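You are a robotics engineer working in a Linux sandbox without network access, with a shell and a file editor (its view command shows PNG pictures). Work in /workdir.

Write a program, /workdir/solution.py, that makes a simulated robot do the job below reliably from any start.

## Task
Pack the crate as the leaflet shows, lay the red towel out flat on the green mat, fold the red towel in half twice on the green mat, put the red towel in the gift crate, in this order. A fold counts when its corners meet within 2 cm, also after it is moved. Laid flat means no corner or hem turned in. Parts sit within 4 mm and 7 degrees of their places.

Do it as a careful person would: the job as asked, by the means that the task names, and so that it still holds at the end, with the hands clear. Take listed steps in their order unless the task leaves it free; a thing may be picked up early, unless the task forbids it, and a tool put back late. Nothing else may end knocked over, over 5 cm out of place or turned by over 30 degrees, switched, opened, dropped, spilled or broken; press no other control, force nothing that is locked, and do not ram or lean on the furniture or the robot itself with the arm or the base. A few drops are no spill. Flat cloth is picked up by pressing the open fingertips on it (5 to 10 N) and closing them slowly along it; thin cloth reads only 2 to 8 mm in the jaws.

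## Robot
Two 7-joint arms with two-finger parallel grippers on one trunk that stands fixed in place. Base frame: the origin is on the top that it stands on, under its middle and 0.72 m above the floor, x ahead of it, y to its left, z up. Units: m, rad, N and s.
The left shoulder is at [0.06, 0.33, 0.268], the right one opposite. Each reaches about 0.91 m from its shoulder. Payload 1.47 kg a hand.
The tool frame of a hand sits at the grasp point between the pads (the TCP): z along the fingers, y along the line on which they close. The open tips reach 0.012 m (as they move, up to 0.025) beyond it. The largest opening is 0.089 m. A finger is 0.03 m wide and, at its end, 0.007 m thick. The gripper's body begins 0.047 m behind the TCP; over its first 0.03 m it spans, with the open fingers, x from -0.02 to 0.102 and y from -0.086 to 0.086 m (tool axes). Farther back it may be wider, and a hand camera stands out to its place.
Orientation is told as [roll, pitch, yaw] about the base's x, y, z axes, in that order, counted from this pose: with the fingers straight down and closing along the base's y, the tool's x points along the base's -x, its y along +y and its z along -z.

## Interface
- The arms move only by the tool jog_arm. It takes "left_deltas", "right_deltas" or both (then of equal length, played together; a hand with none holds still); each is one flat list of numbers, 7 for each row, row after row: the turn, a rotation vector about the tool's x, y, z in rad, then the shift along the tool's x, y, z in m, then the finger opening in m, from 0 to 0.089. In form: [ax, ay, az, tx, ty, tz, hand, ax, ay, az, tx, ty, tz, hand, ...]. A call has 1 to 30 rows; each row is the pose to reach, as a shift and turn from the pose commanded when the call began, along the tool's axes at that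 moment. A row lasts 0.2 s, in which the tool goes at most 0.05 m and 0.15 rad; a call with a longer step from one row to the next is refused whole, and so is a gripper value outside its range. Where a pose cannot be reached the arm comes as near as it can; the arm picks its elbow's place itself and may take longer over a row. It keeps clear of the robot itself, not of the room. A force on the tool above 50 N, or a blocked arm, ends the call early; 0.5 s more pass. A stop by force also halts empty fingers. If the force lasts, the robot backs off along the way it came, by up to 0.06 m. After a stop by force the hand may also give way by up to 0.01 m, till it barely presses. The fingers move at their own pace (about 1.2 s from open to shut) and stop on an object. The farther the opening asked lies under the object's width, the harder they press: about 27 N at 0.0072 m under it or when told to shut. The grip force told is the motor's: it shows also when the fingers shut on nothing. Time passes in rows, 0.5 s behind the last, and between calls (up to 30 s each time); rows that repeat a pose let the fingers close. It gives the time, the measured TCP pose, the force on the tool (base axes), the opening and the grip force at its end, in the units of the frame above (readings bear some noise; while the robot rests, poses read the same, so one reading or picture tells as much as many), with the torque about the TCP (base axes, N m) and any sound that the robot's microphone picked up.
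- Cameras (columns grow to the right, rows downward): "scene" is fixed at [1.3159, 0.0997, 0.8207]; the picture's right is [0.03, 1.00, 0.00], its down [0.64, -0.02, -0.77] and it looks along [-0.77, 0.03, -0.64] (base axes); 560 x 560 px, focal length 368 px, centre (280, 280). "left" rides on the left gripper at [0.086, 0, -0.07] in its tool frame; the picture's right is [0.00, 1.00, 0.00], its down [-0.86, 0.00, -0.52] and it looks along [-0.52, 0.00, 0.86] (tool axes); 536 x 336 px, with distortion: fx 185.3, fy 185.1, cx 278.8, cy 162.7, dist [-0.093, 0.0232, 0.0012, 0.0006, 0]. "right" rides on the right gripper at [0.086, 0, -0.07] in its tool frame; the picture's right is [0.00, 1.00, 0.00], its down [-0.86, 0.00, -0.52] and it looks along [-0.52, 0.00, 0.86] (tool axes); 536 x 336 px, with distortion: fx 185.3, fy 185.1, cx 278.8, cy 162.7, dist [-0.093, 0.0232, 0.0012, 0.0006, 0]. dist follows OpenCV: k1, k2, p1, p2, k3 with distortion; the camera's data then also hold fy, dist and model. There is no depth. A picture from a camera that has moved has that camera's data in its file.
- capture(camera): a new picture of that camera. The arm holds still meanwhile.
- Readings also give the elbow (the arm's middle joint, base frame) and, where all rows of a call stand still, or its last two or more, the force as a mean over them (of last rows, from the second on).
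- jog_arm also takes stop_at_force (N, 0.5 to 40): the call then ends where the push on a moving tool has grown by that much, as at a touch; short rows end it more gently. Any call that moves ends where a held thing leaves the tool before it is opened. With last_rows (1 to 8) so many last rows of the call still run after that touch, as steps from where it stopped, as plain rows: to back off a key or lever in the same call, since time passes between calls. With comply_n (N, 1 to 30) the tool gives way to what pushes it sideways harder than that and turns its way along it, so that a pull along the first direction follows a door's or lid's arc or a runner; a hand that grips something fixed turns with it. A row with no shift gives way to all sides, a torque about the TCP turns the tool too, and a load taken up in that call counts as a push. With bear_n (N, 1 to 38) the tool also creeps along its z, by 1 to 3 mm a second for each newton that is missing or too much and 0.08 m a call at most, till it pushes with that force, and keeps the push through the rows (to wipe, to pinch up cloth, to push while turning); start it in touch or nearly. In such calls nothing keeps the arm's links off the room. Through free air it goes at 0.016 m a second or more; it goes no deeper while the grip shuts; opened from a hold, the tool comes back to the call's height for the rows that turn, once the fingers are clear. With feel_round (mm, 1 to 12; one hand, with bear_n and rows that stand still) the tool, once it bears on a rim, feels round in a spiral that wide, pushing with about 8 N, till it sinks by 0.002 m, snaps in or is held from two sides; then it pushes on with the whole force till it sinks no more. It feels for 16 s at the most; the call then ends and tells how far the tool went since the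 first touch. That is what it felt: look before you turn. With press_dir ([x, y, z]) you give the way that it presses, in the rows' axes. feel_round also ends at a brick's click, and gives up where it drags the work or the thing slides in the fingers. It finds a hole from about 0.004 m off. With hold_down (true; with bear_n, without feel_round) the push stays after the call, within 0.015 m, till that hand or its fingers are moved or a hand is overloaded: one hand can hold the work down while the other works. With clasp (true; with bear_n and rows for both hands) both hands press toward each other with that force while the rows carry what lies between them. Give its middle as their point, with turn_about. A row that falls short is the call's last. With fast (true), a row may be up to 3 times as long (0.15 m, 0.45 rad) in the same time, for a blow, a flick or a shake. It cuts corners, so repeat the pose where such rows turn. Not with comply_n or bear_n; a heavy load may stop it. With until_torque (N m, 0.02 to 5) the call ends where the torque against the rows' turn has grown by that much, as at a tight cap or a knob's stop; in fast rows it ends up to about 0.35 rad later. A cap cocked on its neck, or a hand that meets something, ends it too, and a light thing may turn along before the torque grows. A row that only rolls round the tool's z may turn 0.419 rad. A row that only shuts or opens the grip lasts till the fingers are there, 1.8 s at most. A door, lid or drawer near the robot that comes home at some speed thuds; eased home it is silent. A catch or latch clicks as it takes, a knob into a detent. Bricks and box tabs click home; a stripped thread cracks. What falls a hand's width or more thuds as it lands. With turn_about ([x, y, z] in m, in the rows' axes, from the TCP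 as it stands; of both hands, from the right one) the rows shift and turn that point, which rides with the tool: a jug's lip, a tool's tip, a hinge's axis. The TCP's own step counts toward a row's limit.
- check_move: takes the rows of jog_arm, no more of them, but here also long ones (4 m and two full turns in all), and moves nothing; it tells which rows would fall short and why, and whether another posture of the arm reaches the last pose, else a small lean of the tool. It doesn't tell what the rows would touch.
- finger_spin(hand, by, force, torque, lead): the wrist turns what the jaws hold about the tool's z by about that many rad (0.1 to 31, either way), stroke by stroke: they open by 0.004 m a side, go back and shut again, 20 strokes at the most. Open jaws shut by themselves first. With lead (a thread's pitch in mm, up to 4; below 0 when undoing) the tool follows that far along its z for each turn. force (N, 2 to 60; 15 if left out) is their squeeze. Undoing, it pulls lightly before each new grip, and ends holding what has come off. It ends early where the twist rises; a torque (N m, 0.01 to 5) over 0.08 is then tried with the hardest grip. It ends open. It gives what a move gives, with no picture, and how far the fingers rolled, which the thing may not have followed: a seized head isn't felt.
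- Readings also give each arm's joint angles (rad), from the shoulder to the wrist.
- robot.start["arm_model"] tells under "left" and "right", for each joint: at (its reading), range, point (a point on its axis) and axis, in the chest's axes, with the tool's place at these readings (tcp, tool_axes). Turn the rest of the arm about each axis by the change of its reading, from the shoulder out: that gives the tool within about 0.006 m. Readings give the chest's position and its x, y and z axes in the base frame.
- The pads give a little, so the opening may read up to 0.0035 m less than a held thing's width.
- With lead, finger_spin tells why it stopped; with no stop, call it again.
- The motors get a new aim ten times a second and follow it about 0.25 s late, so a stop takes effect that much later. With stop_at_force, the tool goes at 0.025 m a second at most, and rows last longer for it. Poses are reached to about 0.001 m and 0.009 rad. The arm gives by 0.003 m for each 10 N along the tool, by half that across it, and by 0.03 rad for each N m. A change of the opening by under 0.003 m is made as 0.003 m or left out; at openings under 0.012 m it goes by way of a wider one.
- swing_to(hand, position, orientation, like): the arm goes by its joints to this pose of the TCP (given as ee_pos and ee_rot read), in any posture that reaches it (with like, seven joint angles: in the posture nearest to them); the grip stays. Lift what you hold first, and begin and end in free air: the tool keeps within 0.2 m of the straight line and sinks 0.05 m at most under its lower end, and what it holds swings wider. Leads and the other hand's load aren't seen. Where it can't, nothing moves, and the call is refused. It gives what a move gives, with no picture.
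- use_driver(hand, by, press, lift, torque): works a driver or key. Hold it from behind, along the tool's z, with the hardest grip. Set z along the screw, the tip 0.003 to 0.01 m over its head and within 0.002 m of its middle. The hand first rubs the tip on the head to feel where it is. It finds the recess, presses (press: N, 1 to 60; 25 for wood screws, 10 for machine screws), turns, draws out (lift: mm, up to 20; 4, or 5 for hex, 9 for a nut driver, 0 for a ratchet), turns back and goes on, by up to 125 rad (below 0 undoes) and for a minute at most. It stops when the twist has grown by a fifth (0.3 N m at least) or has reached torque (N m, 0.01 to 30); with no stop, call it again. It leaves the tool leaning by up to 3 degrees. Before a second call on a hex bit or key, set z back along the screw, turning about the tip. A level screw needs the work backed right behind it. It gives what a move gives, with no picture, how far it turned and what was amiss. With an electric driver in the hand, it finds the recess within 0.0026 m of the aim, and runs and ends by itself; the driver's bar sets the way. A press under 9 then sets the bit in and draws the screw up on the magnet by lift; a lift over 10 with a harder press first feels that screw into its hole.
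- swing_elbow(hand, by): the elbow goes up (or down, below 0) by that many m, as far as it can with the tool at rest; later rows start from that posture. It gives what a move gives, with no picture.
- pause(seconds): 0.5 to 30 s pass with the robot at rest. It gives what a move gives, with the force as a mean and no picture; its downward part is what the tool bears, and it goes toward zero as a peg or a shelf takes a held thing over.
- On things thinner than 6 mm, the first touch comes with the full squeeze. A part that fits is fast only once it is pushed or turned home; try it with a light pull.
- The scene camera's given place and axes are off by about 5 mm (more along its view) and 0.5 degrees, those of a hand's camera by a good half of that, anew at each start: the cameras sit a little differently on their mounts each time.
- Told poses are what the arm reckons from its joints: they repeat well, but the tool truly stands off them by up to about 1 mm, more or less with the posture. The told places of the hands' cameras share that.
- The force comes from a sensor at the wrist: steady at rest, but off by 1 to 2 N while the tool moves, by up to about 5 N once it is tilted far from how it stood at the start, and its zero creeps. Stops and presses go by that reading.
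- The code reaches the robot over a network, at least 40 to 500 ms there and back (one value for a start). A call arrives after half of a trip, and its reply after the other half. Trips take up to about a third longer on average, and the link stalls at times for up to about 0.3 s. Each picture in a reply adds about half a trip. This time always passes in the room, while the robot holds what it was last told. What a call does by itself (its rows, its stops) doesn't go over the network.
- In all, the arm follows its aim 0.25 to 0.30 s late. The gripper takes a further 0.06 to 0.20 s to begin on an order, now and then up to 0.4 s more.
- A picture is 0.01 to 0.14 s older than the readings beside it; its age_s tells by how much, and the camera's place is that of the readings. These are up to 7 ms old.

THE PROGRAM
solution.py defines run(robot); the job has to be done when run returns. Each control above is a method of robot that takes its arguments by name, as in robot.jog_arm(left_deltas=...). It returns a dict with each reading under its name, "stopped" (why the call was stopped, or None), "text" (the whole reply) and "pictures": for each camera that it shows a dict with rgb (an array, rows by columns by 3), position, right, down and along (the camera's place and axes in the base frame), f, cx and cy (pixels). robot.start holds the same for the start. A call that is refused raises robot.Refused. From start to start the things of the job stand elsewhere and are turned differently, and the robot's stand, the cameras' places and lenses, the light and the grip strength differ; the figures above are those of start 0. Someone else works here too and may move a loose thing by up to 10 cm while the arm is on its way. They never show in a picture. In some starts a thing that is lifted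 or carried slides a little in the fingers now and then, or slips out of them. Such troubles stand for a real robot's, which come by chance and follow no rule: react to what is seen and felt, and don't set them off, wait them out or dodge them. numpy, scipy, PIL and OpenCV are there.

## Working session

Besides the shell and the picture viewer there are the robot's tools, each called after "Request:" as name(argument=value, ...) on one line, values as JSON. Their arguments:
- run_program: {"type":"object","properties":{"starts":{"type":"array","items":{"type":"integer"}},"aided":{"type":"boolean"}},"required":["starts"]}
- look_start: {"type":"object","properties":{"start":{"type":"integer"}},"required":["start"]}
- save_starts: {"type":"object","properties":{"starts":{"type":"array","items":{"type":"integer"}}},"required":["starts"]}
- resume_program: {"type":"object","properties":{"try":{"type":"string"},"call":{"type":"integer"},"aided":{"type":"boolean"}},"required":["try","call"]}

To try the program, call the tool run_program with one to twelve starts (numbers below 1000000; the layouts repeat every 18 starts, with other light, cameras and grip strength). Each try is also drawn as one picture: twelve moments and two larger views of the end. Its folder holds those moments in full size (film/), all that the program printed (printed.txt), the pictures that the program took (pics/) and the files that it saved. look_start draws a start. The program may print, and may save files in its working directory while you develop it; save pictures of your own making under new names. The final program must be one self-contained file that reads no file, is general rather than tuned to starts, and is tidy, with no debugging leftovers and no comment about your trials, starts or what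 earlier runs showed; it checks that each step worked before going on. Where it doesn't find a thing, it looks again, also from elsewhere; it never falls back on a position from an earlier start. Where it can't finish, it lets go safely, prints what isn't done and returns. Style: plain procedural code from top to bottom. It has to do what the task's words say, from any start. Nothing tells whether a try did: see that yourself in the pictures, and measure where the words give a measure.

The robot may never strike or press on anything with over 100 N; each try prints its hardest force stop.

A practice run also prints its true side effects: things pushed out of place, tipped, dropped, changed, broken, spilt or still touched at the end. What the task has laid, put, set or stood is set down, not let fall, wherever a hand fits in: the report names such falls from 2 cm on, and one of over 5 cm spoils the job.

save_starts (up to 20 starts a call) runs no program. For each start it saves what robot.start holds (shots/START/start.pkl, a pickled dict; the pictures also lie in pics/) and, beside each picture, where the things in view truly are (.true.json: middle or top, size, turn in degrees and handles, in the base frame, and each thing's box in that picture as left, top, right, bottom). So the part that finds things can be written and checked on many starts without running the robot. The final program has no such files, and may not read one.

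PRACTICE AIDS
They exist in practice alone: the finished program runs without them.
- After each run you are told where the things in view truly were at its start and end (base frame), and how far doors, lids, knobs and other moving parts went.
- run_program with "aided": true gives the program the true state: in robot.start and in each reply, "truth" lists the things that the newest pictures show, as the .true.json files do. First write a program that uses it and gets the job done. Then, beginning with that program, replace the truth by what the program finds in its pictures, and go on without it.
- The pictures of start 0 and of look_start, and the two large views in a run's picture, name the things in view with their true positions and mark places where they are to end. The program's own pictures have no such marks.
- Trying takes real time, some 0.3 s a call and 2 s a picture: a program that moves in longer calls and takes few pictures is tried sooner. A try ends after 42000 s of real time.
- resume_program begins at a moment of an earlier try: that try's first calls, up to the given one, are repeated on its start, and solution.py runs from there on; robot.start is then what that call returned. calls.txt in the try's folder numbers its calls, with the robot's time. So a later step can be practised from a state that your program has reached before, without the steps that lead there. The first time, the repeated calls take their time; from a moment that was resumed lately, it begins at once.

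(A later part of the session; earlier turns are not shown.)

Request:
run_program(starts=[1013,1022,1023,1024,1025,1026,1028,1029,1030,1033,1034,1051], aided=true)

```text
start 1013: the program ran to its end; ended at 1276 s after 647 calls; force stops 0; side effects: gc towel is still touched; picture: runs/140_start1013/film.png
truly, at the start (base frame, m): long divider middle [0.544, 0.056, 0.031], turned -135.0 degrees; short divider middle [0.47, 0.067, 0.031], turned -135.0 degrees; short divider middle [0.428, 0.11, 0.031], turned -135.0 degrees; greeting board middle [0.527, 0.166, 0.049], turned 135.0 degrees; tea tin middle [0.586, -0.022, 0.035], turned -142.0 degrees; candle tin middle [0.58, 0.261, 0.031], turned -117.0 degrees; cocoa tin middle [0.718, 0.091, 0.033], turned 60.0 degrees; red towel middle [0.299, 0.305, 0.024], its own corners [[0.327, 0.315, 0.004], [0.226, 0.309, 0.004], [0.358, 0.266, 0.037], [0.448, 0.267, 0.004]], 23% lying open; green mat top [0.29, 0.368, 0.003], turned 135.0 degrees; gift crate top [0.064, 0.686, 0.005], turned 135.0 degrees; gift crate leaflet middle [0.391, -0.132, 0.133], turned 136.0 degrees
truly, at the end (base frame, m): long divider middle [-0.004, 0.618, 0.03], turned -45.0 degrees; short divider middle [0.0, 0.566, 0.03], turned -135.0 degrees; short divider middle [-0.056, 0.621, 0.03], turned -135.0 degrees; greeting board middle [-0.067, 0.555, 0.065], turned -45.0 degrees; tea tin middle [0.024, 0.532, 0.04], turned 26.0 degrees; candle tin middle [-0.024, 0.598, 0.036], turned 11.0 degrees; cocoa tin middle [-0.088, 0.645, 0.038], turned -145.0 degrees; red towel middle [0.391, 0.293, 0.009], its own corners [[0.503, 0.261, 0.014], [0.499, 0.266, 0.006], [0.501, 0.266, 0.004], [0.495, 0.268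, 0.021]], 26% lying open; green mat top [0.29, 0.368, 0.003], turned 135.0 degrees; gift crate top [0.064, 0.686, 0.005], turned 135.0 degrees; gift crate leaflet middle [0.391, -0.132, 0.133], turned 136.0 degrees
Once more: the towel does not hang from both hands
CRASH TimeoutError('practice time is up')

start 1022: the program ran to its end; ended at 1249 s after 639 calls; force stops 0; side effects: none; picture: runs/140_start1022/film.png
truly, at the start (base frame, m): long divider middle [0.544, 0.057, 0.031], turned -135.0 degrees; short divider middle [0.47, 0.067, 0.031], turned -135.0 degrees; short divider middle [0.428, 0.11, 0.031], turned -135.0 degrees; greeting board middle [0.527, 0.166, 0.049], turned 135.0 degrees; tea tin middle [0.607, 0.26, 0.035], turned 34.0 degrees; candle tin middle [0.764, 0.031, 0.031], turned -167.0 degrees; cocoa tin middle [0.657, 0.188, 0.033], turned 3.0 degrees; red towel middle [0.329, 0.383, 0.025], its own corners [[0.359, 0.404, 0.008], [0.248, 0.409, 0.004], [0.37, 0.319, 0.042], [0.462, 0.299, 0.004]], 23% lying open; green mat top [0.29, 0.368, 0.003], turned 135.0 degrees; gift crate top [0.064, 0.686, 0.005], turned 135.0 degrees; gift crate leaflet middle [0.383, -0.117, 0.133], turned 135.0 degrees
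truly, at the end (base frame, m): long divider middle [-0.005, 0.619, 0.03], turned -44.0 degrees; short divider middle [-0.001, 0.567, 0.03], turned -133.0 degrees; short divider middle [-0.056, 0.621, 0.03], turned -134.0 degrees; greeting board middle [-0.066, 0.555, 0.065], turned -44.0 degrees; tea tin middle [0.025, 0.533, 0.04], turned -123.0 degrees; candle tin middle [-0.034, 0.591, 0.036], turned -98.0 degrees; cocoa tin middle [-0.088, 0.645, 0.038], turned 152.0 degrees; red towel middle [0.062, 0.691, 0.008], its own corners [[0.172, 0.673, 0.006], [0.175, 0.673, 0.013], [0.174, 0.674, 0.01], [0.172, 0.67, 0.007]], 27% lying open; green mat top [0.29, 0.368, 0.003], turned 135.0 degrees; gift crate top [0.063, 0.688, 0.005], turned 136.0 degrees; gift crate middle [0.031, 0.655, 0.021], turned 136.0 degrees; gift crate leaflet middle [0.383, -0.117, 0.133], turned 135.0 degrees

start 1023: the program ran to its end; ended at 855 s after 446 calls; force stops 0; side effects: none; picture: runs/140_start1023/film.png
truly, at the start (base frame, m): long divider middle [0.544, 0.056, 0.031], turned -135.0 degrees; short divider middle [0.47, 0.067, 0.031], turned -135.0 degrees; short divider middle [0.428, 0.11, 0.031], turned -135.0 degrees; greeting board middle [0.527, 0.166, 0.049], turned 135.0 degrees; tea tin middle [0.567, 0.003, 0.035], turned 98.0 degrees; candle tin middle [0.682, 0.178, 0.031], turned -45.0 degrees; cocoa tin middle [0.608, 0.266, 0.033], turned 116.0 degrees; red towel middle [0.324, 0.374, 0.022], its own corners [[0.344, 0.394, 0.006], [0.254, 0.425, 0.004], [0.362, 0.321, 0.033], [0.409, 0.277, 0.004]], 27% lying open; green mat top [0.29, 0.368, 0.003], turned 135.0 degrees; gift crate top [0.064, 0.686, 0.005], turned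 135.0 degrees; gift crate leaflet middle [0.378, -0.154, 0.133], turned 140.0 degrees
truly, at the end (base frame, m): long divider middle [-0.005, 0.619, 0.03], turned -45.0 degrees; short divider middle [-0.002, 0.567, 0.03], turned -135.0 degrees; short divider middle [-0.057, 0.621, 0.03], turned -134.0 degrees; greeting board middle [-0.067, 0.556, 0.065], turned -44.0 degrees; tea tin middle [0.025, 0.532, 0.04], turned -94.0 degrees; candle tin middle [-0.033, 0.588, 0.036], turned 112.0 degrees; cocoa tin middle [-0.091, 0.644, 0.038], turned -102.0 degrees; red towel middle [0.061, 0.691, 0.009], its own corners [[0.173, 0.668, 0.021], [0.173, 0.67, 0.006], [0.172, 0.67, 0.009], [0.169, 0.664, 0.01]], 26% lying open; green mat top [0.29, 0.368, 0.003], turned 135.0 degrees; gift crate top [0.062, 0.687, 0.005], turned 136.0 degrees; gift crate leaflet middle [0.378, -0.154, 0.133], turned 140.0 degrees; gift crate middle [0.03, 0.655, 0.021], turned 136.0 degrees
Once more: the fingers missed the candle tin

start 1024: the program ran to its end; ended at 1146 s after 560 calls; force stops 0; side effects: none; picture: runs/140_start1024/film.png
truly, at the start (base frame, m): long divider middle [0.544, 0.056, 0.031], turned -135.0 degrees; short divider middle [0.47, 0.067, 0.031], turned -135.0 degrees; short divider middle [0.428, 0.11, 0.031], turned -135.0 degrees; greeting board middle [0.527, 0.166, 0.049], turned 135.0 degrees; tea tin middle [0.686, 0.038, 0.035], turned 82.0 degrees; candle tin middle [0.783, 0.156, 0.031], turned 81.0 degrees; cocoa tin middle [0.554, -0.029, 0.033], turned -95.0 degrees; red towel middle [0.318, 0.314, 0.026], its own corners [[0.338, 0.298, 0.004], [0.245, 0.392, 0.004], [0.336, 0.247, 0.035], [0.406,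 0.223, 0.004]], 22% lying open; green mat top [0.29, 0.368, 0.003], turned 135.0 degrees; gift crate top [0.064, 0.686, 0.005], turned 135.0 degrees; gift crate leaflet middle [0.41, -0.147, 0.133], turned 136.0 degrees
truly, at the end (base frame, m): long divider middle [-0.004, 0.619, 0.03], turned -45.0 degrees; short divider middle [-0.001, 0.567, 0.03], turned -135.0 degrees; short divider middle [-0.057, 0.622, 0.03], turned -135.0 degrees; greeting board middle [-0.068, 0.555, 0.065], turned -45.0 degrees; tea tin middle [0.025, 0.534, 0.04], turned -119.0 degrees; candle tin middle [-0.032, 0.589, 0.036], turned -128.0 degrees; cocoa tin middle [-0.09, 0.645, 0.038], turned 75.0 degrees; red towel middle [0.062, 0.689, 0.009], its own corners [[0.176, 0.667, 0.01], [0.168, 0.66, 0.01], [0.17, 0.662, 0.016], [0.174, 0.668, 0.006]], 27% lying open; green mat top [0.29, 0.368, 0.003], turned 135.0 degrees; gift crate top [0.063, 0.687, 0.005], turned 135.0 degrees; gift crate leaflet middle [0.41, -0.147, 0.133], turned 136.0 degrees; gift crate middle [0.031, 0.655, 0.021], turned 135.0 degrees
Once more: the fingers missed the candle tin

start 1025: the simulator could not run this start; take another

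start 1026: the program ran to its end; ended at 748 s after 319 calls; force stops 0; side effects: none; picture: runs/140_start1026/film.png
truly, at the start (base frame, m): long divider middle [0.544, 0.057, 0.031], turned -135.0 degrees; short divider middle [0.47, 0.067, 0.031], turned -135.0 degrees; short divider middle [0.428, 0.11, 0.031], turned -135.0 degrees; greeting board middle [0.527, 0.166, 0.049], turned 135.0 degrees; tea tin middle [0.68, 0.007, 0.035], turned -120.0 degrees; candle tin middle [0.754, 0.131, 0.031], turned 161.0 degrees; cocoa tin middle [0.668, 0.228, 0.033], turned 122.0 degrees; red towel middle [0.336, 0.376, 0.029], its own corners [[0.353, 0.35, 0.004], [0.265, 0.429, 0.004], [0.355, 0.317, 0.061], [0.426, 0.28, 0.004]], 21% lying open; green mat top [0.29, 0.368, 0.003], turned 135.0 degrees; gift crate leaflet middle [0.383, -0.143, 0.133], turned 133.0 degrees
truly, at the end (base frame, m): long divider middle [-0.004, 0.617, 0.03], turned -45.0 degrees; short divider middle [-0.001, 0.566, 0.03], turned -135.0 degrees; short divider middle [-0.056, 0.622, 0.03], turned -135.0 degrees; greeting board middle [0.527, 0.166, 0.049], turned 135.0 degrees; tea tin middle [0.263, 0.202, 0.029], turned -124.0 degrees; candle tin middle [0.754, 0.131, 0.031], turned 161.0 degrees; cocoa tin middle [0.668, 0.228, 0.033], turned 122.0 degrees; red towel middle [0.336, 0.376, 0.029], its own corners [[0.353, 0.35, 0.004], [0.265, 0.429, 0.004], [0.355, 0.317, 0.061], [0.426, 0.28, 0.004]], 21% lying open; green mat top [0.29, 0.368, 0.003], turned 135.0 degrees; gift crate top [0.064, 0.686, 0.005], turned 135.0 degrees; gift crate leaflet middle [0.372, -0.172, 0.133], turned 140.0 degrees; gift crate middle [0.032, 0.654, 0.021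], turned 135.0 degrees
Once more: the fingers missed the tea tin
Once more: the fingers missed the tea tin
Once more: the fingers met something at the tea tin
Once more: the fingers met something at the tea tin
Once more: the fingers met something at the tea tin
Once more: the fingers met something at the tea tin
Once more: the fingers missed the tea tin
Once more: the fingers met something at the tea tin
Once more: stopped in row 2 (left hand): the arm was blocked; the commanded pose is now the measured one
Not done: packing the crate, and spreading, folding and packing the towel (the fingers met something at the tea tin).

start 1028: the program ran to its end; ended at 1394 s after 715 calls; force stops 0; side effects: gc towel is still touched; picture: runs/140_start1028/film.png
truly, at the start (base frame, m): long divider middle [0.544, 0.056, 0.031], turned -135.0 degrees; short divider middle [0.47, 0.067, 0.031], turned -135.0 degrees; short divider middle [0.428, 0.11, 0.031], turned -135.0 degrees; greeting board middle [0.527, 0.166, 0.049], turned 135.0 degrees; tea tin middle [0.655, 0.223, 0.035], turned 138.0 degrees; candle tin middle [0.712, 0.157, 0.031], turned -137.0 degrees; cocoa tin middle [0.63, -0.013, 0.033], turned -48.0 degrees; red towel middle [0.321, 0.337, 0.024], its own corners [[0.337, 0.36, 0.01], [0.214, 0.341, 0.004], [0.396, 0.326, 0.04], [0.473, 0.302, 0.004]], 24% lying open; green mat top [0.29, 0.368, 0.003], turned 135.0 degrees; gift crate top [0.064, 0.686, 0.005], turned 135.0 degrees; gift crate leaflet middle [0.38, -0.133, 0.133], turned 132.0 degrees
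truly, at the end (base frame, m): long divider middle [-0.003, 0.619, 0.03], turned -46.0 degrees; short divider middle [0.0, 0.568, 0.03], turned -135.0 degrees; short divider middle [-0.055, 0.623, 0.03], turned -136.0 degrees; greeting board middle [-0.067, 0.556, 0.065], turned -46.0 degrees; tea tin middle [0.026, 0.532, 0.04], turned -81.0 degrees; candle tin middle [-0.033, 0.591, 0.036], turned 13.0 degrees; cocoa tin middle [-0.089, 0.647, 0.038], turned 117.0 degrees; red towel middle [0.242, 0.362, 0.011], its own corners [[0.16, 0.473, 0.01], [0.29, 0.185, 0.006], [0.424, 0.249, 0.006], [0.254, 0.543, 0.032]], 60% lying open; green mat top [0.29, 0.368, 0.003], turned 135.0 degrees; gift crate top [0.065, 0.686, 0.005], turned 134.0 degrees; gift crate middle [0.033, 0.655, 0.021], turned 134.0 degrees; gift crate leaflet middle [0.38, -0.133, 0.133], turned 132.0 degrees
Once more: the tea tin is not where it was
CRASH TimeoutError('practice time is up')

start 1029: the program ran to its end; ended at 1075 s after 536 calls; force stops 0; side effects: none; picture: runs/140_start1029/film.png
truly, at the start (base frame, m): long divider middle [0.544, 0.056, 0.031], turned -135.0 degrees; short divider middle [0.47, 0.067, 0.031], turned -135.0 degrees; short divider middle [0.428, 0.11, 0.031], turned -135.0 degrees; greeting board middle [0.527, 0.166, 0.049], turned 135.0 degrees; tea tin middle [0.704, 0.18, 0.035], turned 71.0 degrees; candle tin middle [0.596, 0.281, 0.031], turned -21.0 degrees; cocoa tin middle [0.632, 0.0, 0.033], turned 160.0 degrees; red towel middle [0.345, 0.393, 0.025], its own corners [[0.369, 0.409, 0.005], [0.255, 0.412, 0.004], [0.386, 0.334, 0.051], [0.486, 0.324, 0.004]], 22% lying open; green mat top [0.29, 0.368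, 0.003], turned 135.0 degrees; gift crate top [0.064, 0.686, 0.005], turned 135.0 degrees; gift crate leaflet middle [0.363, -0.118, 0.133], turned 138.0 degrees
truly, at the end (base frame, m): long divider middle [-0.005, 0.619, 0.03], turned -44.0 degrees; short divider middle [-0.001, 0.567, 0.03], turned -134.0 degrees; short divider middle [-0.057, 0.622, 0.03], turned -135.0 degrees; greeting board middle [-0.067, 0.558, 0.065], turned -44.0 degrees; tea tin middle [0.023, 0.535, 0.04], turned -142.0 degrees; candle tin middle [-0.033, 0.592, 0.036], turned 120.0 degrees; cocoa tin middle [-0.089, 0.647, 0.038], turned -36.0 degrees; red towel middle [0.06, 0.69, 0.009], its own corners [[0.167, 0.667, 0.022], [0.17, 0.668, 0.006], [0.173, 0.667, 0.009], [0.168, 0.661, 0.013]], 26% lying open; green mat top [0.29, 0.368, 0.003], turned 135.0 degrees; gift crate top [0.062, 0.688, 0.005], turned 135.0 degrees; gift crate middle [0.031, 0.656, 0.021], turned 135.0 degrees; gift crate leaflet middle [0.363, -0.118, 0.133], turned 138.0 degrees
Once more: stopped in row 12 (left hand): the held thing left the tool; the commanded pose is now the measured one
Once more: the fingers met something at the second short divider
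Once more: stopped in row 4 (left hand): the held thing left the tool; the commanded pose is now the measured one
Once more: stopped in row 20 (left hand): the held thing left the tool; the commanded pose is now the measured one

start 1030: the program ran to its end; ended at 791 s after 403 calls; force stops 0; side effects: none; picture: runs/140_start1030/film.png
truly, at the start (base frame, m): long divider middle [0.544, 0.056, 0.031], turned -135.0 degrees; short divider middle [0.47, 0.067, 0.031], turned -135.0 degrees; short divider middle [0.428, 0.11, 0.031], turned -135.0 degrees; greeting board middle [0.527, 0.166, 0.049], turned 135.0 degrees; tea tin middle [0.633, 0.214, 0.035], turned 68.0 degrees; candle tin middle [0.66, 0.045, 0.031], turned -8.0 degrees; cocoa tin middle [0.594, 0.297, 0.033], turned 142.0 degrees; red towel middle [0.341, 0.31, 0.024], its own corners [[0.371, 0.285, 0.006], [0.25, 0.334, 0.004], [0.396, 0.256, 0.041], [0.481, 0.24, 0.004]], 23% lying open; green mat top [0.29, 0.368, 0.003], turned 135.0 degrees; gift crate top [0.064, 0.686, 0.005], turned 135.0 degrees; gift crate leaflet middle [0.378, -0.112, 0.133], turned 135.0 degrees
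truly, at the end (base frame, m): long divider middle [-0.003, 0.616, 0.03], turned -44.0 degrees; short divider middle [0.001, 0.564, 0.03], turned -134.0 degrees; short divider middle [-0.055, 0.619, 0.03], turned -134.0 degrees; greeting board middle [-0.064, 0.552, 0.065], turned -44.0 degrees; tea tin middle [0.027, 0.533, 0.04], turned -130.0 degrees; candle tin middle [-0.031, 0.587, 0.036], turned 152.0 degrees; cocoa tin middle [-0.088, 0.64, 0.038], turned -79.0 degrees; red towel middle [0.061, 0.688, 0.009], its own corners [[0.17, 0.66, 0.02], [0.171, 0.666, 0.006], [0.172, 0.665, 0.01], [0.171, 0.663, 0.011]], 26% lying open; green mat top [0.29, 0.368, 0.003], turned 135.0 degrees; gift crate top [0.064, 0.686, 0.005], turned 136.0 degrees; gift crate middle [0.033, 0.653, 0.021], turned 136.0 degrees; gift crate leaflet middle [0.378, -0.11, 0.133], turned 135.0 degrees

start 1033: the program ran to its end; ended at 1227 s after 698 calls; force stops 0; side effects: none; picture: runs/140_start1033/film.png
truly, at the start (base frame, m): long divider middle [0.65, -0.345, 0.031], turned 180.0 degrees; short divider middle [0.58, -0.285, 0.031], turned -180.0 degrees; short divider middle [0.58, -0.225, 0.031], turned -180.0 degrees; greeting board middle [0.69, -0.255, 0.049], turned 90.0 degrees; tea tin middle [0.806, -0.333, 0.035], turned 111.0 degrees; candle tin middle [0.635, -0.418, 0.031], turned 14.0 degrees; cocoa tin middle [0.758, -0.226, 0.033], turned 87.0 degrees; red towel middle [0.648, 0.08, 0.027], its own corners [[0.683, 0.072, 0.004], [0.615, 0.154, 0.004], [0.63, 0.007, 0.049], [0.678, -0.069, 0.004]], 21% lying open; green mat top [0.665, 0.055, 0.003], turned 90.0 degrees; gift crate top [0.73, 0.44, 0.005], turned 90.0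 degrees; gift crate leaflet middle [0.432, -0.325, 0.136], turned 89.0 degrees
truly, at the end (base frame, m): long divider middle [0.634, 0.439, 0.03], turned 90.0 degrees; short divider middle [0.599, 0.401, 0.03], turned 180.0 degrees; short divider middle [0.6, 0.478, 0.03], turned 180.0 degrees; greeting board middle [0.69, -0.255, 0.049], turned 90.0 degrees; tea tin middle [0.539, -0.067, 0.038], turned 126.0 degrees; candle tin middle [0.635, -0.418, 0.031], turned 14.0 degrees; cocoa tin middle [0.758, -0.226, 0.033], turned 87.0 degrees; red towel middle [0.648, 0.08, 0.027], its own corners [[0.683, 0.072, 0.004], [0.615, 0.154, 0.004], [0.63, 0.007, 0.049], [0.678, -0.069, 0.004]], 21% lying open; gift crate top [0.731, 0.44, 0.005], turned 90.0 degrees; gift crate leaflet middle [0.432, -0.325, 0.136], turned 89.0 degrees; round stamp middle [0.26, 0.63, 0.016], turned -90.0 degrees; folded blue t-shirt middle [0.083, 0.553, 0.031], turned -89.0 degrees; oblong stamp middle [0.26, 0.55, 0.016], turned -20.0 degrees; folded blue t-shirt middle [0.094, 0.546, 0.01], turned -91.0 degrees
Once more: the second short divider is not where it was
Once more: the tea tin lies out of reach
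Once more: the tea tin was not found
Once more: the tea tin was not found
Once more: the tea tin was not found
Once more: the tea tin was not found
Once more: the tea tin was not found
Once more: the tea tin was not found
Once more: the tea tin was not found
Once more: the tea tin was not found
Not done: packing the crate, and spreading, folding and packing the towel (the tea tin was not found).

start 1034: the program ran to its end; ended at 1936 s after 1091 calls; force stops 0; side effects: none; picture: runs/140_start1034/film.png
truly, at the start (base frame, m): long divider middle [0.544, 0.057, 0.031], turned -135.0 degrees; short divider middle [0.47, 0.067, 0.031], turned -135.0 degrees; short divider middle [0.428, 0.11, 0.031], turned -135.0 degrees; greeting board middle [0.527, 0.166, 0.049], turned 135.0 degrees; tea tin middle [0.624, 0.257, 0.035], turned -10.0 degrees; candle tin middle [0.757, 0.058, 0.031], turned -79.0 degrees; cocoa tin middle [0.55, -0.033, 0.033], turned 14.0 degrees; red towel middle [0.258, 0.347, 0.027], its own corners [[0.285, 0.37, 0.005], [0.183, 0.369, 0.004], [0.299, 0.282, 0.043], [0.373, 0.28, 0.004]], 21% lying open; green mat top [0.29, 0.368, 0.003], turned 135.0 degrees; gift crate top [0.064, 0.686, 0.005], turned 135.0 degrees; gift crate leaflet middle [0.374, -0.138, 0.133], turned 139.0 degrees; gift crate middle [0.032, 0.654, 0.021], turned 135.0 degrees
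truly, at the end (base frame, m): long divider middle [0.286, 0.196, 0.028], turned 135.0 degrees; short divider middle [0.47, 0.067, 0.031], turned -135.0 degrees; short divider middle [0.428, 0.11, 0.031], turned -135.0 degrees; greeting board middle [0.527, 0.166, 0.049], turned 135.0 degrees; tea tin middle [0.624, 0.257, 0.035], turned -10.0 degrees; candle tin middle [0.757, 0.058, 0.031], turned -79.0 degrees; cocoa tin middle [0.55, -0.033, 0.033], turned 14.0 degrees; red towel middle [0.258, 0.347, 0.027], its own corners [[0.285, 0.37, 0.005], [0.183, 0.369, 0.004], [0.299, 0.282, 0.043], [0.373, 0.28, 0.004]], 21% lying open; green mat top [0.29, 0.368, 0.003], turned 135.0 degrees; gift crate top [0.06, 0.684, 0.005], turned 135.0 degrees; gift crate middle [0.029, 0.652, 0.021], turned 135.0 degrees; gift crate leaflet middle [0.374, -0.138, 0.133], turned 139.0 degrees
Once more: the long divider did not go in
Once more: the long divider did not go in
Once more: the long divider did not go in
Once more: the long divider did not go in
Once more: the long divider did not go in
Once more: the long divider did not go in
Once more: the long divider did not go in
Once more: the long divider did not go in
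Once more: the long divider did not go in
Not done: packing the crate, and spreading, folding and packing the towel (the long divider did not go in).

start 1051: the program ran to its end; ended at 1287 s after 622 calls; force stops 0; side effects: none; picture: runs/140_start1051/film.png
truly, at the start (base frame, m): long divider middle [0.65, -0.345, 0.031], turned 180.0 degrees; short divider middle [0.58, -0.285, 0.031], turned -180.0 degrees; short divider middle [0.58, -0.225, 0.031], turned -180.0 degrees; greeting board middle [0.69, -0.255, 0.049], turned 90.0 degrees; tea tin middle [0.806, -0.333, 0.035], turned 111.0 degrees; candle tin middle [0.635, -0.418, 0.031], turned 14.0 degrees; cocoa tin middle [0.758, -0.226, 0.033], turned 87.0 degrees; red towel middle [0.648, 0.08, 0.027], its own corners [[0.683, 0.072, 0.004], [0.615, 0.154, 0.004], [0.63, 0.007, 0.049], [0.678, -0.069, 0.004]], 21% lying open; green mat top [0.665, 0.055, 0.003], turned 90.0 degrees; gift crate top [0.73, 0.44, 0.005], turned 90.0 degrees; gift crate leaflet middle [0.432, -0.325, 0.136], turned 89.0 degrees; square stamp middle [0.26, 0.47, 0.016], turned -78.0 degrees
truly, at the end (base frame, m): long divider middle [0.65, 0.453, 0.007], turned 48.0 degrees; short divider middle [0.58, -0.285, 0.031], turned -180.0 degrees; short divider middle [0.58, -0.225, 0.031], turned -180.0 degrees; greeting board middle [0.69, -0.255, 0.049], turned 90.0 degrees; tea tin middle [0.806, -0.333, 0.035], turned 111.0 degrees; candle tin middle [0.635, -0.418, 0.031], turned 14.0 degrees; cocoa tin middle [0.758, -0.226, 0.033], turned 87.0 degrees; red towel middle [0.648, 0.08, 0.027], its own corners [[0.683, 0.072, 0.004], [0.615, 0.154, 0.004], [0.63, 0.007, 0.049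], [0.678, -0.069, 0.004]], 21% lying open; green mat top [0.665, 0.055, 0.003], turned 90.0 degrees; gift crate top [0.727, 0.44, 0.005], turned 90.0 degrees; gift crate leaflet middle [0.429, -0.325, 0.136], turned 89.0 degrees; round stamp middle [0.26, 0.63, 0.016], turned -90.0 degrees; folded blue t-shirt middle [0.083, 0.553, 0.031], turned -89.0 degrees; oblong stamp middle [0.26, 0.55, 0.016], turned -20.0 degrees; folded blue t-shirt middle [0.094, 0.546, 0.01], turned -91.0 degrees
Once more: the long divider did not go in
Once more: stopped in row 5 (left hand): the held thing left the tool; the commanded pose is now the measured one
Once more: stopped in row 14 (left hand): the held thing left the tool; the commanded pose is now the measured one
Once more: the fingers met something at the long divider
Once more: stopped in row 11 (left hand): the held thing left the tool; the commanded pose is now the measured one
Once more: stopped in row 4 (left hand): the held thing left the tool; the commanded pose is now the measured one
Once more: stopped in row 8 (left hand): the held thing left the tool; the commanded pose is now the measured one
Once more: the long divider did not go in
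Once more: stopped in row 5 (left hand): the held thing left the tool; the commanded pose is now the measured one
Not done: packing the crate, and spreading, folding and packing the towel (stopped in row 12 (left hand): the held thing left the tool; the commanded pose is now the measured one).
```

```bash
cd /workdir; mkdir -p bak/140; cp src/*.py bak/140; sed -n 30,99p src/d_pack.py; sed -n 121,127p src/d_pack.py; sed -n 178,298p src/d_pack.py
```

```text
def views_round(hand, place, z):
    """Pictures of a place from its four sides, as far as the arm reaches them."""
    yaws = sorted(place[2] + np.pi / 2 * np.arange(4), key=lambda yaw: (yaw - bearing_of(hand, place)) % (2 * np.pi))
    pictures = []
    for yaw, eye_z, aside in zip(yaws, z + np.array([0.0, 0.03, -0.02, 0.01]), (0.05, -0.05, 0.05, -0.05)):
        view = viewpoint(at_height(place, eye_z) + aside * along(yaw + np.pi / 2), yaw, 0.35)
        if wrist_turn(hand, view[0], yaw) < 2.7 and can_reach(hand, *view):
            travel(hand, *view)
            pictures.append(look(hand))
    if not pictures:
        raise Trouble(f"the {hand} hand cannot look at the place")
    return pictures


def views_over(hand, place):
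    """Pictures from right over a place, with the camera on four sides of it."""
    bearing, distance, pictures = bearing_of(hand, place), distance_of(hand, place), []
    over = at_height(SHOULDER[hand] + np.clip(distance, 0.26, 0.63) * along(bearing), 0.16)
    lean = np.clip(3 * (distance - 0.63), 0, 0.4) * along(bearing)
    for aside in np.array([-2.2, -0.75, 0.75, 2.2]) * (1 if polar(hand, *aim(hand))[3] < np.pi else -1):
        travel(hand, over, tool_axes(bearing + np.pi + aside, lean), 0.0 if pictures else None, OPEN)
        pictures.append(look(hand))
    return pictures


def find(what, spot, pictures, hand="left", bearing=0.6):
    """Spots a thing in the pictures; till it shows, adds more of them from other places."""
    for asides in ([], [-0.35, 0.0, 0.35], [0.9, 0.55, -0.55, -0.9]):
        pictures += look_along(hand, bearing + np.array(asides))
        place = spot(pictures) if pictures else None
        if place is not None:
            return place
    raise Trouble(f"the {what} was not found")


def survey(start):
    """Looks over the table with both hands, finds the mat and the crate, and gives the pictures."""
    pictures = [prepared(start["pictures"][hand], hand) for hand in HANDS] + look_along("right", [0.35])
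    park("right")
    pictures += look_along("left", [-0.52, 0.26, 1.05, 1.83])
    mat = find("green mat", spot_mat, pictures)
    mat[2] += np.pi * (along(mat[2] - np.pi / 2)[:2] @ mat[:2] < 0)
    state["mat"] = mat
    pictures = balance_colours(pictures)
    measure_crate(find("crate", spot_crate, pictures), calibrate=True)
    state["mat"] = fit([picture for picture in pictures if picture["hand"] == "left"],
                       mat_outline(), "green", mat, (4, 2.5))[0]
    note("mat", state["mat"])
    return pictures


def measure_crate(guess, calibrate=False):
    """Finds which way round the crate stands; with calibrate also, on its edges, how the left camera sits."""
    outline = crate_outline()
    for z in (0.25, 0.28):
        pictures = views_round("left", guess, z)
        guesses = [shifted(guess, 0, y, yaw) for yaw in (0, np.pi) for y in (-0.012, 0, 0.012)]
        place = best_fit(pictures[:1], outline, "wood", guesses, (9, 5, 3, 2))[0]
        place = fit(pictures, outline, "wood", place, (9, 7))[0]
        place = fit(pictures, outline, "wood", place, (8, 6, 4), calibrate=calibrate)[0]
        place = best_fit(pictures, outline, "wood", [place, shifted(place, 0, 0, np.pi)], (2, 1.5))[0]
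        place, share = fit(pictures, outline, "wood", place, (3, 2, 1.5), calibrate=calibrate)
        note("crate", place, round(share, 2), state["mount"]["left"] * 1e3, len(pictures))
        if share > (0.8 if calibrate else 0.5):
            state["crate"] = place
            return
        state["mount"]["left"] *= not calibrate
    raise Trouble("the crate could not be measured")


def place_in_crate(name):
    return shifted(state["crate"], *PLACES[name])


# ---------------------------------------------------------------- holding parts

GRIP_DEPTH = 0.002      # of the grasp point under a board's top edge
# ---------------------------------------------------------------- boards

PLAY = 0.00075          # of a board in its slot, to each side
NOTCH_LEVEL = 0.028     # of a short divider's foot where its notch meets the long divider


def refine_board(pictures, name, guess):
    guesses = [shifted(guess, x, 0) for x in (0, -0.01, 0.01)]
    outline = part_outline(name, state["feet"][name])
    place, share = best_fit(pictures, outline, PART_COLOURS[name], guesses, (7, 4, 2.5, 1.5))
    note(name, place, round(share, 2))
    return place


def measure_boards(hand, rack):
    """Looks at the rack from close by. A short divider's yaw points to its notch."""
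    pictures = views_round(hand, rack, 0.26)
    long = find("long divider", lambda views: spot_rack(views, (rack, 0.25)), pictures, hand, bearing_of(hand, rack))[1]
    long = refine_board(pictures, "long divider", long)
    if hand == "right":
        long = fit(pictures, part_outline("long divider", RACK_TOP), "blue", long, (6, 4, 2.5, 1.5), calibrate=True)[0]
        note("right mount", long, state["mount"][hand] * 1e3)
    shorts = [refine_board(pictures, "first short divider", place)
              for place in spot_boards(pictures, "first short divider", (rack, 0.25), [long[2]], 2)]
    if len(shorts) < 2:
        raise Trouble("the short dividers were not found")
    ends = [np.array([[at_height(shifted(place, x, 0), z) for z in (0.012, 0.018, 0.024)] for place in shorts])
            for x in (0.034, -0.034)]
    ahead, behind = (sum(sample(contrast(picture, "yellow"), project(picture, points)).sum() for picture in pictures)
                     for points in ends)
    note("notch", ahead, behind)
    shorts = [shifted(place, 0, 0, np.pi * (ahead > behind)) for place in shorts]
    greeting = refine_board(pictures, "greeting board", shifted(np.mean(shorts, 0), 0.11, 0, np.pi / 2))
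    state["places"].update(zip(BOARDS, (long, *shorts, greeting)))


def grip_pose(place, z, flip=0.0):
    return at_height(place, z), tool_axes(place[2] + flip)


def take_board(hand, name, goal):
    """Takes a board by its top edge; gives by how much the hand's yaw must differ from the goal's."""
    place, foot = state["places"][name], state["feet"][name]
    flips = [(a, b) for a in (0, np.pi) for b in (0, np.pi) if a == b or "short" not in name]
    flip, goal_flip = min(flips, key=lambda pair: max(wrist_turn(hand, spot, spot[2] + half_turn)
                                                      for spot, half_turn in zip((place, goal), pair)))
    top = foot + SIZES[name][2]
    travel(hand, *grip_pose(place, top + 0.045, flip), width=0.025)
    place, share = fit([look(hand)], part_outline(name, foot), edge_colour(name), place, (3, 2, 1.5))
    note(name, place, round(share, 2))
    if share < 0.45:
        raise Trouble(f"the {name} is not where it was")
    move(hand, *grip_pose(place, top + 0.03, flip))
    if descend(hand, top - GRIP_DEPTH, 4.0):
        raise Trouble(f"the fingers met something at the {name}")
    grip_part(hand, name, BOARD_THICKNESS)
    return goal_flip


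def passing(name, gaps, softness):
    """The chance of each end to pass, for a board that is off by (along, across, skew).

    A short divider's front end passes where its notch fits over the long divider.
    """
    def within(gap):
        return expit((PLAY - gap) / softness)

    ahead, across, skew = np.moveaxis(gaps, -1, 0)
    front = within(abs(ahead)) if "short" in name else within(ahead) * within(abs(across + skew))
    return np.stack([within(-ahead) * within(abs(across - skew)), front], -1)


def push_to(z, unloaded):
    """The force and torque on the left hand when it is sent a little under z."""
    move("left", at_height(aim("left")[0], z - 0.0013), step=0.0015)
    return wrench("left") - unloaded


def slide_in(name, flip, doubt):
    """Lowers a held board into its slots. Each end that catches tells where they are not.

    Gives up where the board catches at a height that shows it to have slid or tipped in the fingers.
    """
    _, length, height = BOARDS[name]
    place, foot = place_in_crate(name), height - GRIP_DEPTH
    slots = doubt * state["chance"].normal(size=(500, 3)) * [1.3, 1, 2.4 * length]
    chances, belief = passing(name, slots[:, None] - slots, 0.0003), np.ones(len(slots))
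    suits = chances[..., 0] * (chances[..., 1] + 0.5 * ("short" in name))
    z = aim("left")[0][2] - 0.003
    for _ in range(14):
        x, y, skew = slots[np.argmax(suits @ belief)]
        play({"left": [(at_height(aim("left")[0], z + 0.003), aim("left")[1]),
                       grip_pose(shifted(place, x, y, 2 * skew / length), z + 0.003, flip)]})
        unloaded = wrench("left")
        push, torque = push_to(z, unloaded)
        if push[2] < 1.2:
            descend("left", SEATS[name] + foot - 0.004, 1.8, step=0.0012)
            z = pose("left")[0][2]
            if z - foot < SEATS[name] + 0.011:
                note("IN", name, round(z - foot, 4), np.array([x, y, skew]) * 1e3)
                return True
            push, torque = push_to(z, unloaded)
        tcp, axes = pose("left")
        off = tcp + foot * axes[:, 2] - at_height(place, 0)
        off, push, torque = np.array([off, push, torque]) @ turn(place[2] * UP)
        off[2] = wrap(yaw_and_lean(axes)[0] - place[2], np.pi) * length / 2
        note("foot", round(z - foot, 4), off * 1e3, round(push[2], 1), round(torque[1], 2))
        if push[2] < 1.0:
            continue
        back, front = passing(name, off - slots, 0.00015).T
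        if "short" in name and abs(z - foot - NOTCH_LEVEL - 0.003) < 0.007:
            belief *= (0.05 + back) * (1 - 0.95 * front)
        elif not -0.0035 < z - foot - RIM < (0.004 if "long" in name else 0.01):
            break
        elif "short" in name:
            belief *= 1 - 0.95 * back
        else:
            contact = -(torque[1] + foot * push[0]) / push[2] / length
            belief *= (1 - 0.95 * back * (contact < 0.27)) * (1 - 0.95 * front * (contact > -0.27))
    return False
```

```bash
cd /workdir; grep -n "^#" runs/140_start1034/log.txt | head -50 | cut -c1-170; grep -h END runs/140_*/log.txt | tr '\n' ' '
```

```text
30:# crate [0.0353 0.6573 5.4994] 0.95 [ 2.9227  1.2656  4.7807 -2.9482 -6.2286  1.4196] 4
31:# mat [0.2909 0.3682 2.3601]
32:# found tea tin [0.6213 0.26   0.    ]
33:# found candle tin [0.7563 0.065  0.    ]
34:# found cocoa tin [ 0.5513 -0.02    0.    ]
44:# long divider [0.5456 0.0578 0.7871] 0.96
45:# first short divider [0.4289 0.1102 0.7883] 0.81
46:# first short divider [0.4708 0.0685 0.7991] 0.86
47:# notch 373.3424 600.1478
48:# greeting board [0.5276 0.1667 2.3394] 0.62
52:# long divider [0.5464 0.0585 0.7864] 1.0
60:# crate [  35.2689  657.0567 5499.1613] 0.94
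61:# hold [([-0.002, 0.616, 0.101], -45.0, 0, 0.076)] [-0.0041  0.6175  0.1237]
66:# foot 0.0366 [-0.6965  0.0843  0.0033] 1.4 -0.11
73:# regripped [([0.066, 0.685, 0.03], -19.0, 0, 0.005)]
77:# crate [  35.3144  657.033  5498.9778] 0.95
78:# hold [([-0.002, 0.616, 0.102], -45.0, 0, 0.076)] [-0.0033  0.6176  0.1247]
83:# foot 0.0399 [-0.9272 -0.313   0.2584] 0.9 -0.09
88:# foot 0.0236 [ 0.1127 -0.69    0.0243] 3.6 -0.16
95:# regripped [([0.066, 0.685, 0.03], -19.0, 0, 0.005)]
98:# crate [  34.8461  656.7574 5499.4012] 0.94
99:# hold [([-0.002, 0.616, 0.102], -45.0, 0, 0.077)] [-0.0035  0.6172  0.1248]
104:# foot 0.0401 [-0.9061 -0.5865  0.2087] 0.5 -0.08
109:# foot 0.0233 [-0.0313  0.0488  0.2087] 3.3 -0.14
116:# regripped [([0.066, 0.686, 0.03], -19.0, 0, 0.005)]
120:# crate [  34.8306  656.6582 5500.1171] 0.96
121:# hold [([-0.004, 0.616, 0.102], -45.0, 1, 0.076)] [-0.0053  0.6168  0.1245]
126:# foot 0.0403 [-0.0647  0.0586 -0.226 ] 0.8 0.01
131:# foot 0.0361 [-0.3949  0.3423 -0.343 ] 0.9 -0.08
136:# foot 0.0235 [ 1.0934 -0.4385  0.125 ] 1.9 -0.04
143:# regripped [([0.066, 0.685, 0.03], -19.0, 0, 0.005)]
144:# TROUBLE the long divider did not go in
152:# stood [([0.287, 0.197, 0.028], 135.0, 0, 0.003)]
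163:# spotted long divider 0.8 0.95
164:# located [0.2881 0.1974 0.0285] [0.0018 0.0022 1.    ] [([0.287, 0.197, 0.028], 135.0, 0, 0.003)]
167:# long divider [0.2898 0.1951 2.3595] 1.0
175:# crate [  34.7004  656.2637 5499.8988] 0.94
176:# hold [([-0.001, 0.615, 0.101], -45.0, 0, 0.076)] [-0.0034  0.6171  0.1243]
181:# foot 0.0423 [-0.8241  0.6432 -0.4345] 3.0 0.06
184:# foot 0.0423 [ 0.6318 -0.5339  0.3845] 1.2 -0.11
189:# foot 0.0377 [-0.5007 -0.9558  0.5015] 1.6 -0.13
196:# regripped [([0.067, 0.684, 0.03], -19.0, 0, 0.005)]
199:# crate [  34.099   655.7721 5502.0365] 0.95
200:# hold [([-0.001, 0.614, 0.102], -45.0, 0, 0.076)] [-0.0044  0.6169  0.1251]
205:# foot 0.0412 [-0.1849 -0.1205 -0.0996] 1.1 -0.13
208:# foot 0.0412 [-0.2582  1.1284 -0.098 ] 4.6 0.08
211:# foot 0.0412 [-1.3382 -0.5136  0.1339] 1.5 -0.14
216:# foot 0.0381 [ 0.3774 -0.9235  0.0174] 0.3 0.01
221:# foot 0.0242 [ 0.4462 -1.0879 -1.1526] 3.6 -0.11
228:# regripped [([0.067, 0.683, 0.03], -19.0, 0, 0.005)]
# END 50 min 01:22 # END 48 min 01:20 # END 31 min 01:03 # END 48 min 01:19 # END 12 min 00:43 # END 50 min 01:22 # END 34 min 01:05 # END 27 min 00:59 # END 20 min 00:51 # END 40 min 01:11 # END 23 min 00:55 
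```

```bash
cd /workdir; cat > dev/t14.py <<'E'
import glob,re,numpy as np
num=lambda s:np.array([float(x) for x in re.findall(r'-?\d+\.?\d*(?:e-?\d+)?',s)])
for d in sorted(glob.glob('/workdir/runs/13[0-3]_*')+glob.glob('/workdir/runs/14*_*')):
    try: L=[l for l in open(d+'/log.txt') if l[0]=='#']
    except: continue
    if not L or not L[0].startswith('# crate'): continue
    c=num(L[0]); out=[]; k=0; first=None; seq=''
    for l in L:
        if l.startswith('# hold') and first is None:
            h=num(l); first=h; a=np.radians(h[3]); e=h[:2]-h[-3:-1]; out=[round(1e3*(e@[np.cos(a),np.sin(a)]),1)]
        seq+={'# foo':'.','# IN ':'I ','# reg':'r','# TRO':'T'}.get(l[:5],'')
        if 'PACKED' in l: break
    print(d[-13:],(c[:2]*1e3).round(1),c[3],c[4:10].round(1),int(c[10]),out,seq[:60])
E
python dev/t14.py; sed -n 45,62p src/b_vision.py; sed -n 157,214p src/b_vision.py; sed -n 1,66p src/c_things.py
```

```text
131_start1008 [ 35.9 657.1] 0.94 [ 0.6 -1.6 -0.2 -1.6  5.5 -3.8] 3 [] T
def camera(picture):
    """The camera's place and axes, corrected for how it really sits on its mount."""
    (place, axes), mount = picture["told"], state["mount"][picture["hand"]]
    return place + axes @ mount[:3], axes @ turn(mount[3:])


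def project(picture, points):
    place, axes = camera(picture)
    seen = (points - place) @ axes
    x, y = (seen[..., k] / np.maximum(seen[..., 2], 1e-3) for k in (0, 1))
    k1, k2, p1, p2, k3 = picture["dist"]
    r2 = x * x + y * y
    gain = 1 + r2 * (k1 + r2 * (k2 + r2 * k3))
    bent = np.stack([x * gain + 2 * p1 * x * y + p2 * (r2 + 2 * x * x),
                     y * gain + 2 * p2 * x * y + p1 * (r2 + 2 * y * y)], -1)
    return np.clip(picture["centre"] + picture["focal"] * bent, -5000, 5000)


def find_edges(picture, outline, frame, colour, reach):
    """Which samples of the outline are in view and found, and where and across what they lie.

    An edge is where the colour falls off; with no colour given, it is any step in the picture.
    """
    origin, axes = frame
    points, half, face, other = (outline[:, k] @ axes.T for k in range(4))
    points = points + origin
    sight = camera(picture)[0] - points
    on_outline = (((sight * face).sum(1) > 0) != ((sight * other).sum(1) > 0)) | (face == other).all(1)
    pixels = project(picture, points)
    tangent = project(picture, points + half) - pixels
    normal = tangent[:, ::-1] * [-1, 1] / (np.linalg.norm(tangent, axis=1, keepdims=True) + 1e-9)
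    outward = project(picture, points + 1e-4 * (face + other)) - pixels
    normal *= np.sign((normal * outward).sum(1, keepdims=True))
    across = np.arange(-reach - 1.5, reach + 1.6, 0.25)
    patch = (pixels[:, None, None] + across[:, None, None] * normal[:, None, None]
             + np.linspace(-1, 1, 5)[:, None] * tangent[:, None, None])
    profile = sample(picture["rgb"], patch, cv2.BORDER_REPLICATE).mean(2)
    fall = -4 * ndimage.gaussian_filter1d(profile, 2.5, axis=1, order=1)
    fall = fall @ COLOURS[colour][2] if colour else 0.7 * np.linalg.norm(fall, axis=-1)
    peak = np.argmax(fall[:, 6:-6], 1) + 6
    a, b, c = (fall[np.arange(len(peak)), peak + k] for k in (-1, 0, 1))
    offset = across[peak] + 0.125 * np.clip((a - c) / np.minimum(a - 2 * b + c, -1e-6), -2, 2)
    in_view = on_outline & (sample(picture["free"], pixels[:, None] + [[-3, -3], [3, 3]]).min(1) > 0.9)
    found = in_view & (b >= np.maximum(a, c)) & (b > 3.5)
    return in_view, found, pixels + offset[:, None] * normal, normal, np.minimum(b / 14, 1)


def fit(pictures, outline, colour, guess, reaches=(4, 2.5, 1.5), frame=level_frame, calibrate=False):
    """Moves a guess till the outline lies on the pictures' edges; also gives the share that does.

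    With calibrate, the seat of the camera on its mount is found along with it.
    """
    hand, count = pictures[0]["hand"], len(guess)
    values = np.r_[guess, state["mount"][hand] if calibrate else []]
    stiffness = np.r_[([150.0] * max(2, count - 3) + [15.0] * 3)[:count], [100.0] * 3, [60.0] * 3][:len(values)]

    def misses(trial, edges, expected=None):
        if calibrate:
            state["mount"][hand] = trial[count:].copy()
        origin, axes = frame(trial[:count])
        gaps = [((project(picture, origin + outline[found, 0] @ axes.T) - pixels[found])
                 * normal[found]).sum(1) * (1 if expected is None else weight[found])
                for picture, (_, found, pixels, normal, weight) in zip(pictures, edges)]
        return np.concatenate(gaps if expected is None else gaps + [(trial - expected) * stiffness])

    for reach in reaches:
        edges = [find_edges(picture, outline, frame(values[:count]), colour, reach)
                 for picture in pictures]
        expected = np.r_[values[:count], np.zeros(6)][:len(values)]
        values = least_squares(misses, values, args=(edges, expected), loss="soft_l1",
                               f_scale=0.15 * reach, x_scale=1e-3, max_nfev=12).x
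        gaps = misses(values, edges)
    in_view = sum(seen[0].sum() for seen in edges)
    return values[:count], (np.abs(gaps) < 0.6 * reaches[-1]).sum() / max(in_view, 8)


# ---------------------------------------------------------------- the things of the job

# The crate in its own frame: x across it, y from the back with the pocket to the front.
RIM, FLOOR, WALL = 0.0415, 0.005, 0.0056
HALF_WIDTH, HALF_DEPTH = 0.1178, 0.1347
GROOVE, RIB = 0.0054, 0.0058
SIDE_GROOVES_Y, BACK_GROOVES_X = -0.0557, 0.039
POCKET_HALF_WIDTH, POCKET_Y = 0.0288, -0.1431
BAY_Y = 0.041           # the middle of the large compartment

MAT_SIZE, MAT_TOP, MAT_GREEN = (0.456, 0.346), 0.003, np.array([0.68, 1.0, 0.79])
RACK_TOP, BOARD_THICKNESS, TIN_WIDTH = 0.006, 0.004, 0.053

# Boards: colour, length and height. Tins: colour and height.
BOARDS = {"long divider": ("blue", 0.234, 0.05), "first short divider": ("yellow", 0.088, 0.05),
          "second short divider": ("yellow", 0.088, 0.05), "greeting board": ("white", 0.056, 0.085)}
DIVIDERS, DIVIDER_TOP = list(BOARDS)[:3], FLOOR + 0.05
TINS = {"tea tin": ("green", 0.070), "candle tin": ("pink", 0.062), "cocoa tin": ("purple", 0.066)}
PART_COLOURS = {name: data[0] for name, data in (BOARDS | TINS).items()}
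SIZES = ({name: np.array([length, BOARD_THICKNESS, height]) for name, (_, length, height) in BOARDS.items()}
         | {name: np.array([TIN_WIDTH, TIN_WIDTH, height]) for name, (_, height) in TINS.items()})
SEATS = {name: 0.0215 if name == "greeting board" else FLOOR for name in SIZES}     # the heights of their feet

# Where the leaflet puts them: x, y and yaw in the crate's frame. A short divider's notch is ahead.
CELLS_X, CELLS_Y = 0.0794, -0.0963
PLACES = {"long divider": (0.0, SIDE_GROOVES_Y, 0.0),
          "first short divider": (-BACK_GROOVES_X, -0.0899, np.pi / 2),
          "second short divider": (BACK_GROOVES_X, -0.0899, np.pi / 2),
          "tea tin": (CELLS_X, CELLS_Y, 0.0), "candle tin": (0.0, CELLS_Y, 0.0),
          "cocoa tin": (-CELLS_X, CELLS_Y, 0.0), "greeting board": (0.0, POCKET_Y, 0.0)}


def crate_outline():
    """The edges of the light top of the crate's walls, ribs and pocket."""
    edges = []

    def add(start, end, outward, spacing=0.018):
        outward = at_height(outward, 0)
        edges.extend(edge(at_height(start, RIM), at_height(end, RIM), outward, outward, spacing))

    x, y, groove_y = HALF_WIDTH, HALF_DEPTH, SIDE_GROOVES_Y
    for side in (-1, 1):
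        add((side * x, 0.005 - y), (side * x, groove_y - 0.012), (-side, 0))
        add((side * x, groove_y + 0.012), (side * x, y - 0.005), (-side, 0))
        add((side * (x + WALL), -y), (side * (x + WALL), y), (side, 0))
        add((side * (x - 0.005), -y), (side * (BACK_GROOVES_X + 0.012), -y), (0, 1))
        add((side * x, -y - WALL), (side * (POCKET_HALF_WIDTH + 0.008), -y - WALL), (0, -1))
        add((side * POCKET_HALF_WIDTH, -y - WALL), (side * POCKET_HALF_WIDTH, -y - 2 * WALL), (-side, 0))
        add((-POCKET_HALF_WIDTH, POCKET_Y + side * WALL / 2), (POCKET_HALF_WIDTH, POCKET_Y + side * WALL / 2),
            (0, -side), 0.01)
        for rib in (-1, 1):
            for off, facing in ((rib * GROOVE / 2, -rib), (rib * (GROOVE / 2 + RIB), rib)):
                add((side * x, groove_y + off), (side * (x - RIB), groove_y + off), (0, facing))
                add((side * BACK_GROOVES_X + off, -y), (side * BACK_GROOVES_X + off, RIB - y), (facing, 0))
    add((0.012 - BACK_GROOVES_X, -y), (BACK_GROOVES_X - 0.012, -y), (0, 1))
    add((0.005 - x, y), (x - 0.005, y), (0, -1))
    add((-x, y + WALL), (x, y + WALL), (0, 1))
    return np.array(edges)


def part_outline(name, foot):
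    length, width, height = SIZES[name]
    if name in BOARDS:
        return prism(rectangle(length, width), foot, foot + height, 0.008)
    return prism([width / 2 * along(k * np.pi / 18) for k in range(36)], foot, foot + height, 0.012)
Traceback (most recent call last):
  File "/workdir/dev/t14.py", line 10, in <module>
    h=num(l); first=h; a=np.radians(h[3]); e=h[:2]-h[-3:-1]; out=[round(1e3*(e@[np.cos(a),np.sin(a)]),1)]
                                    ~^^^
IndexError: index 3 is out of bounds for axis 0 with size 3
```

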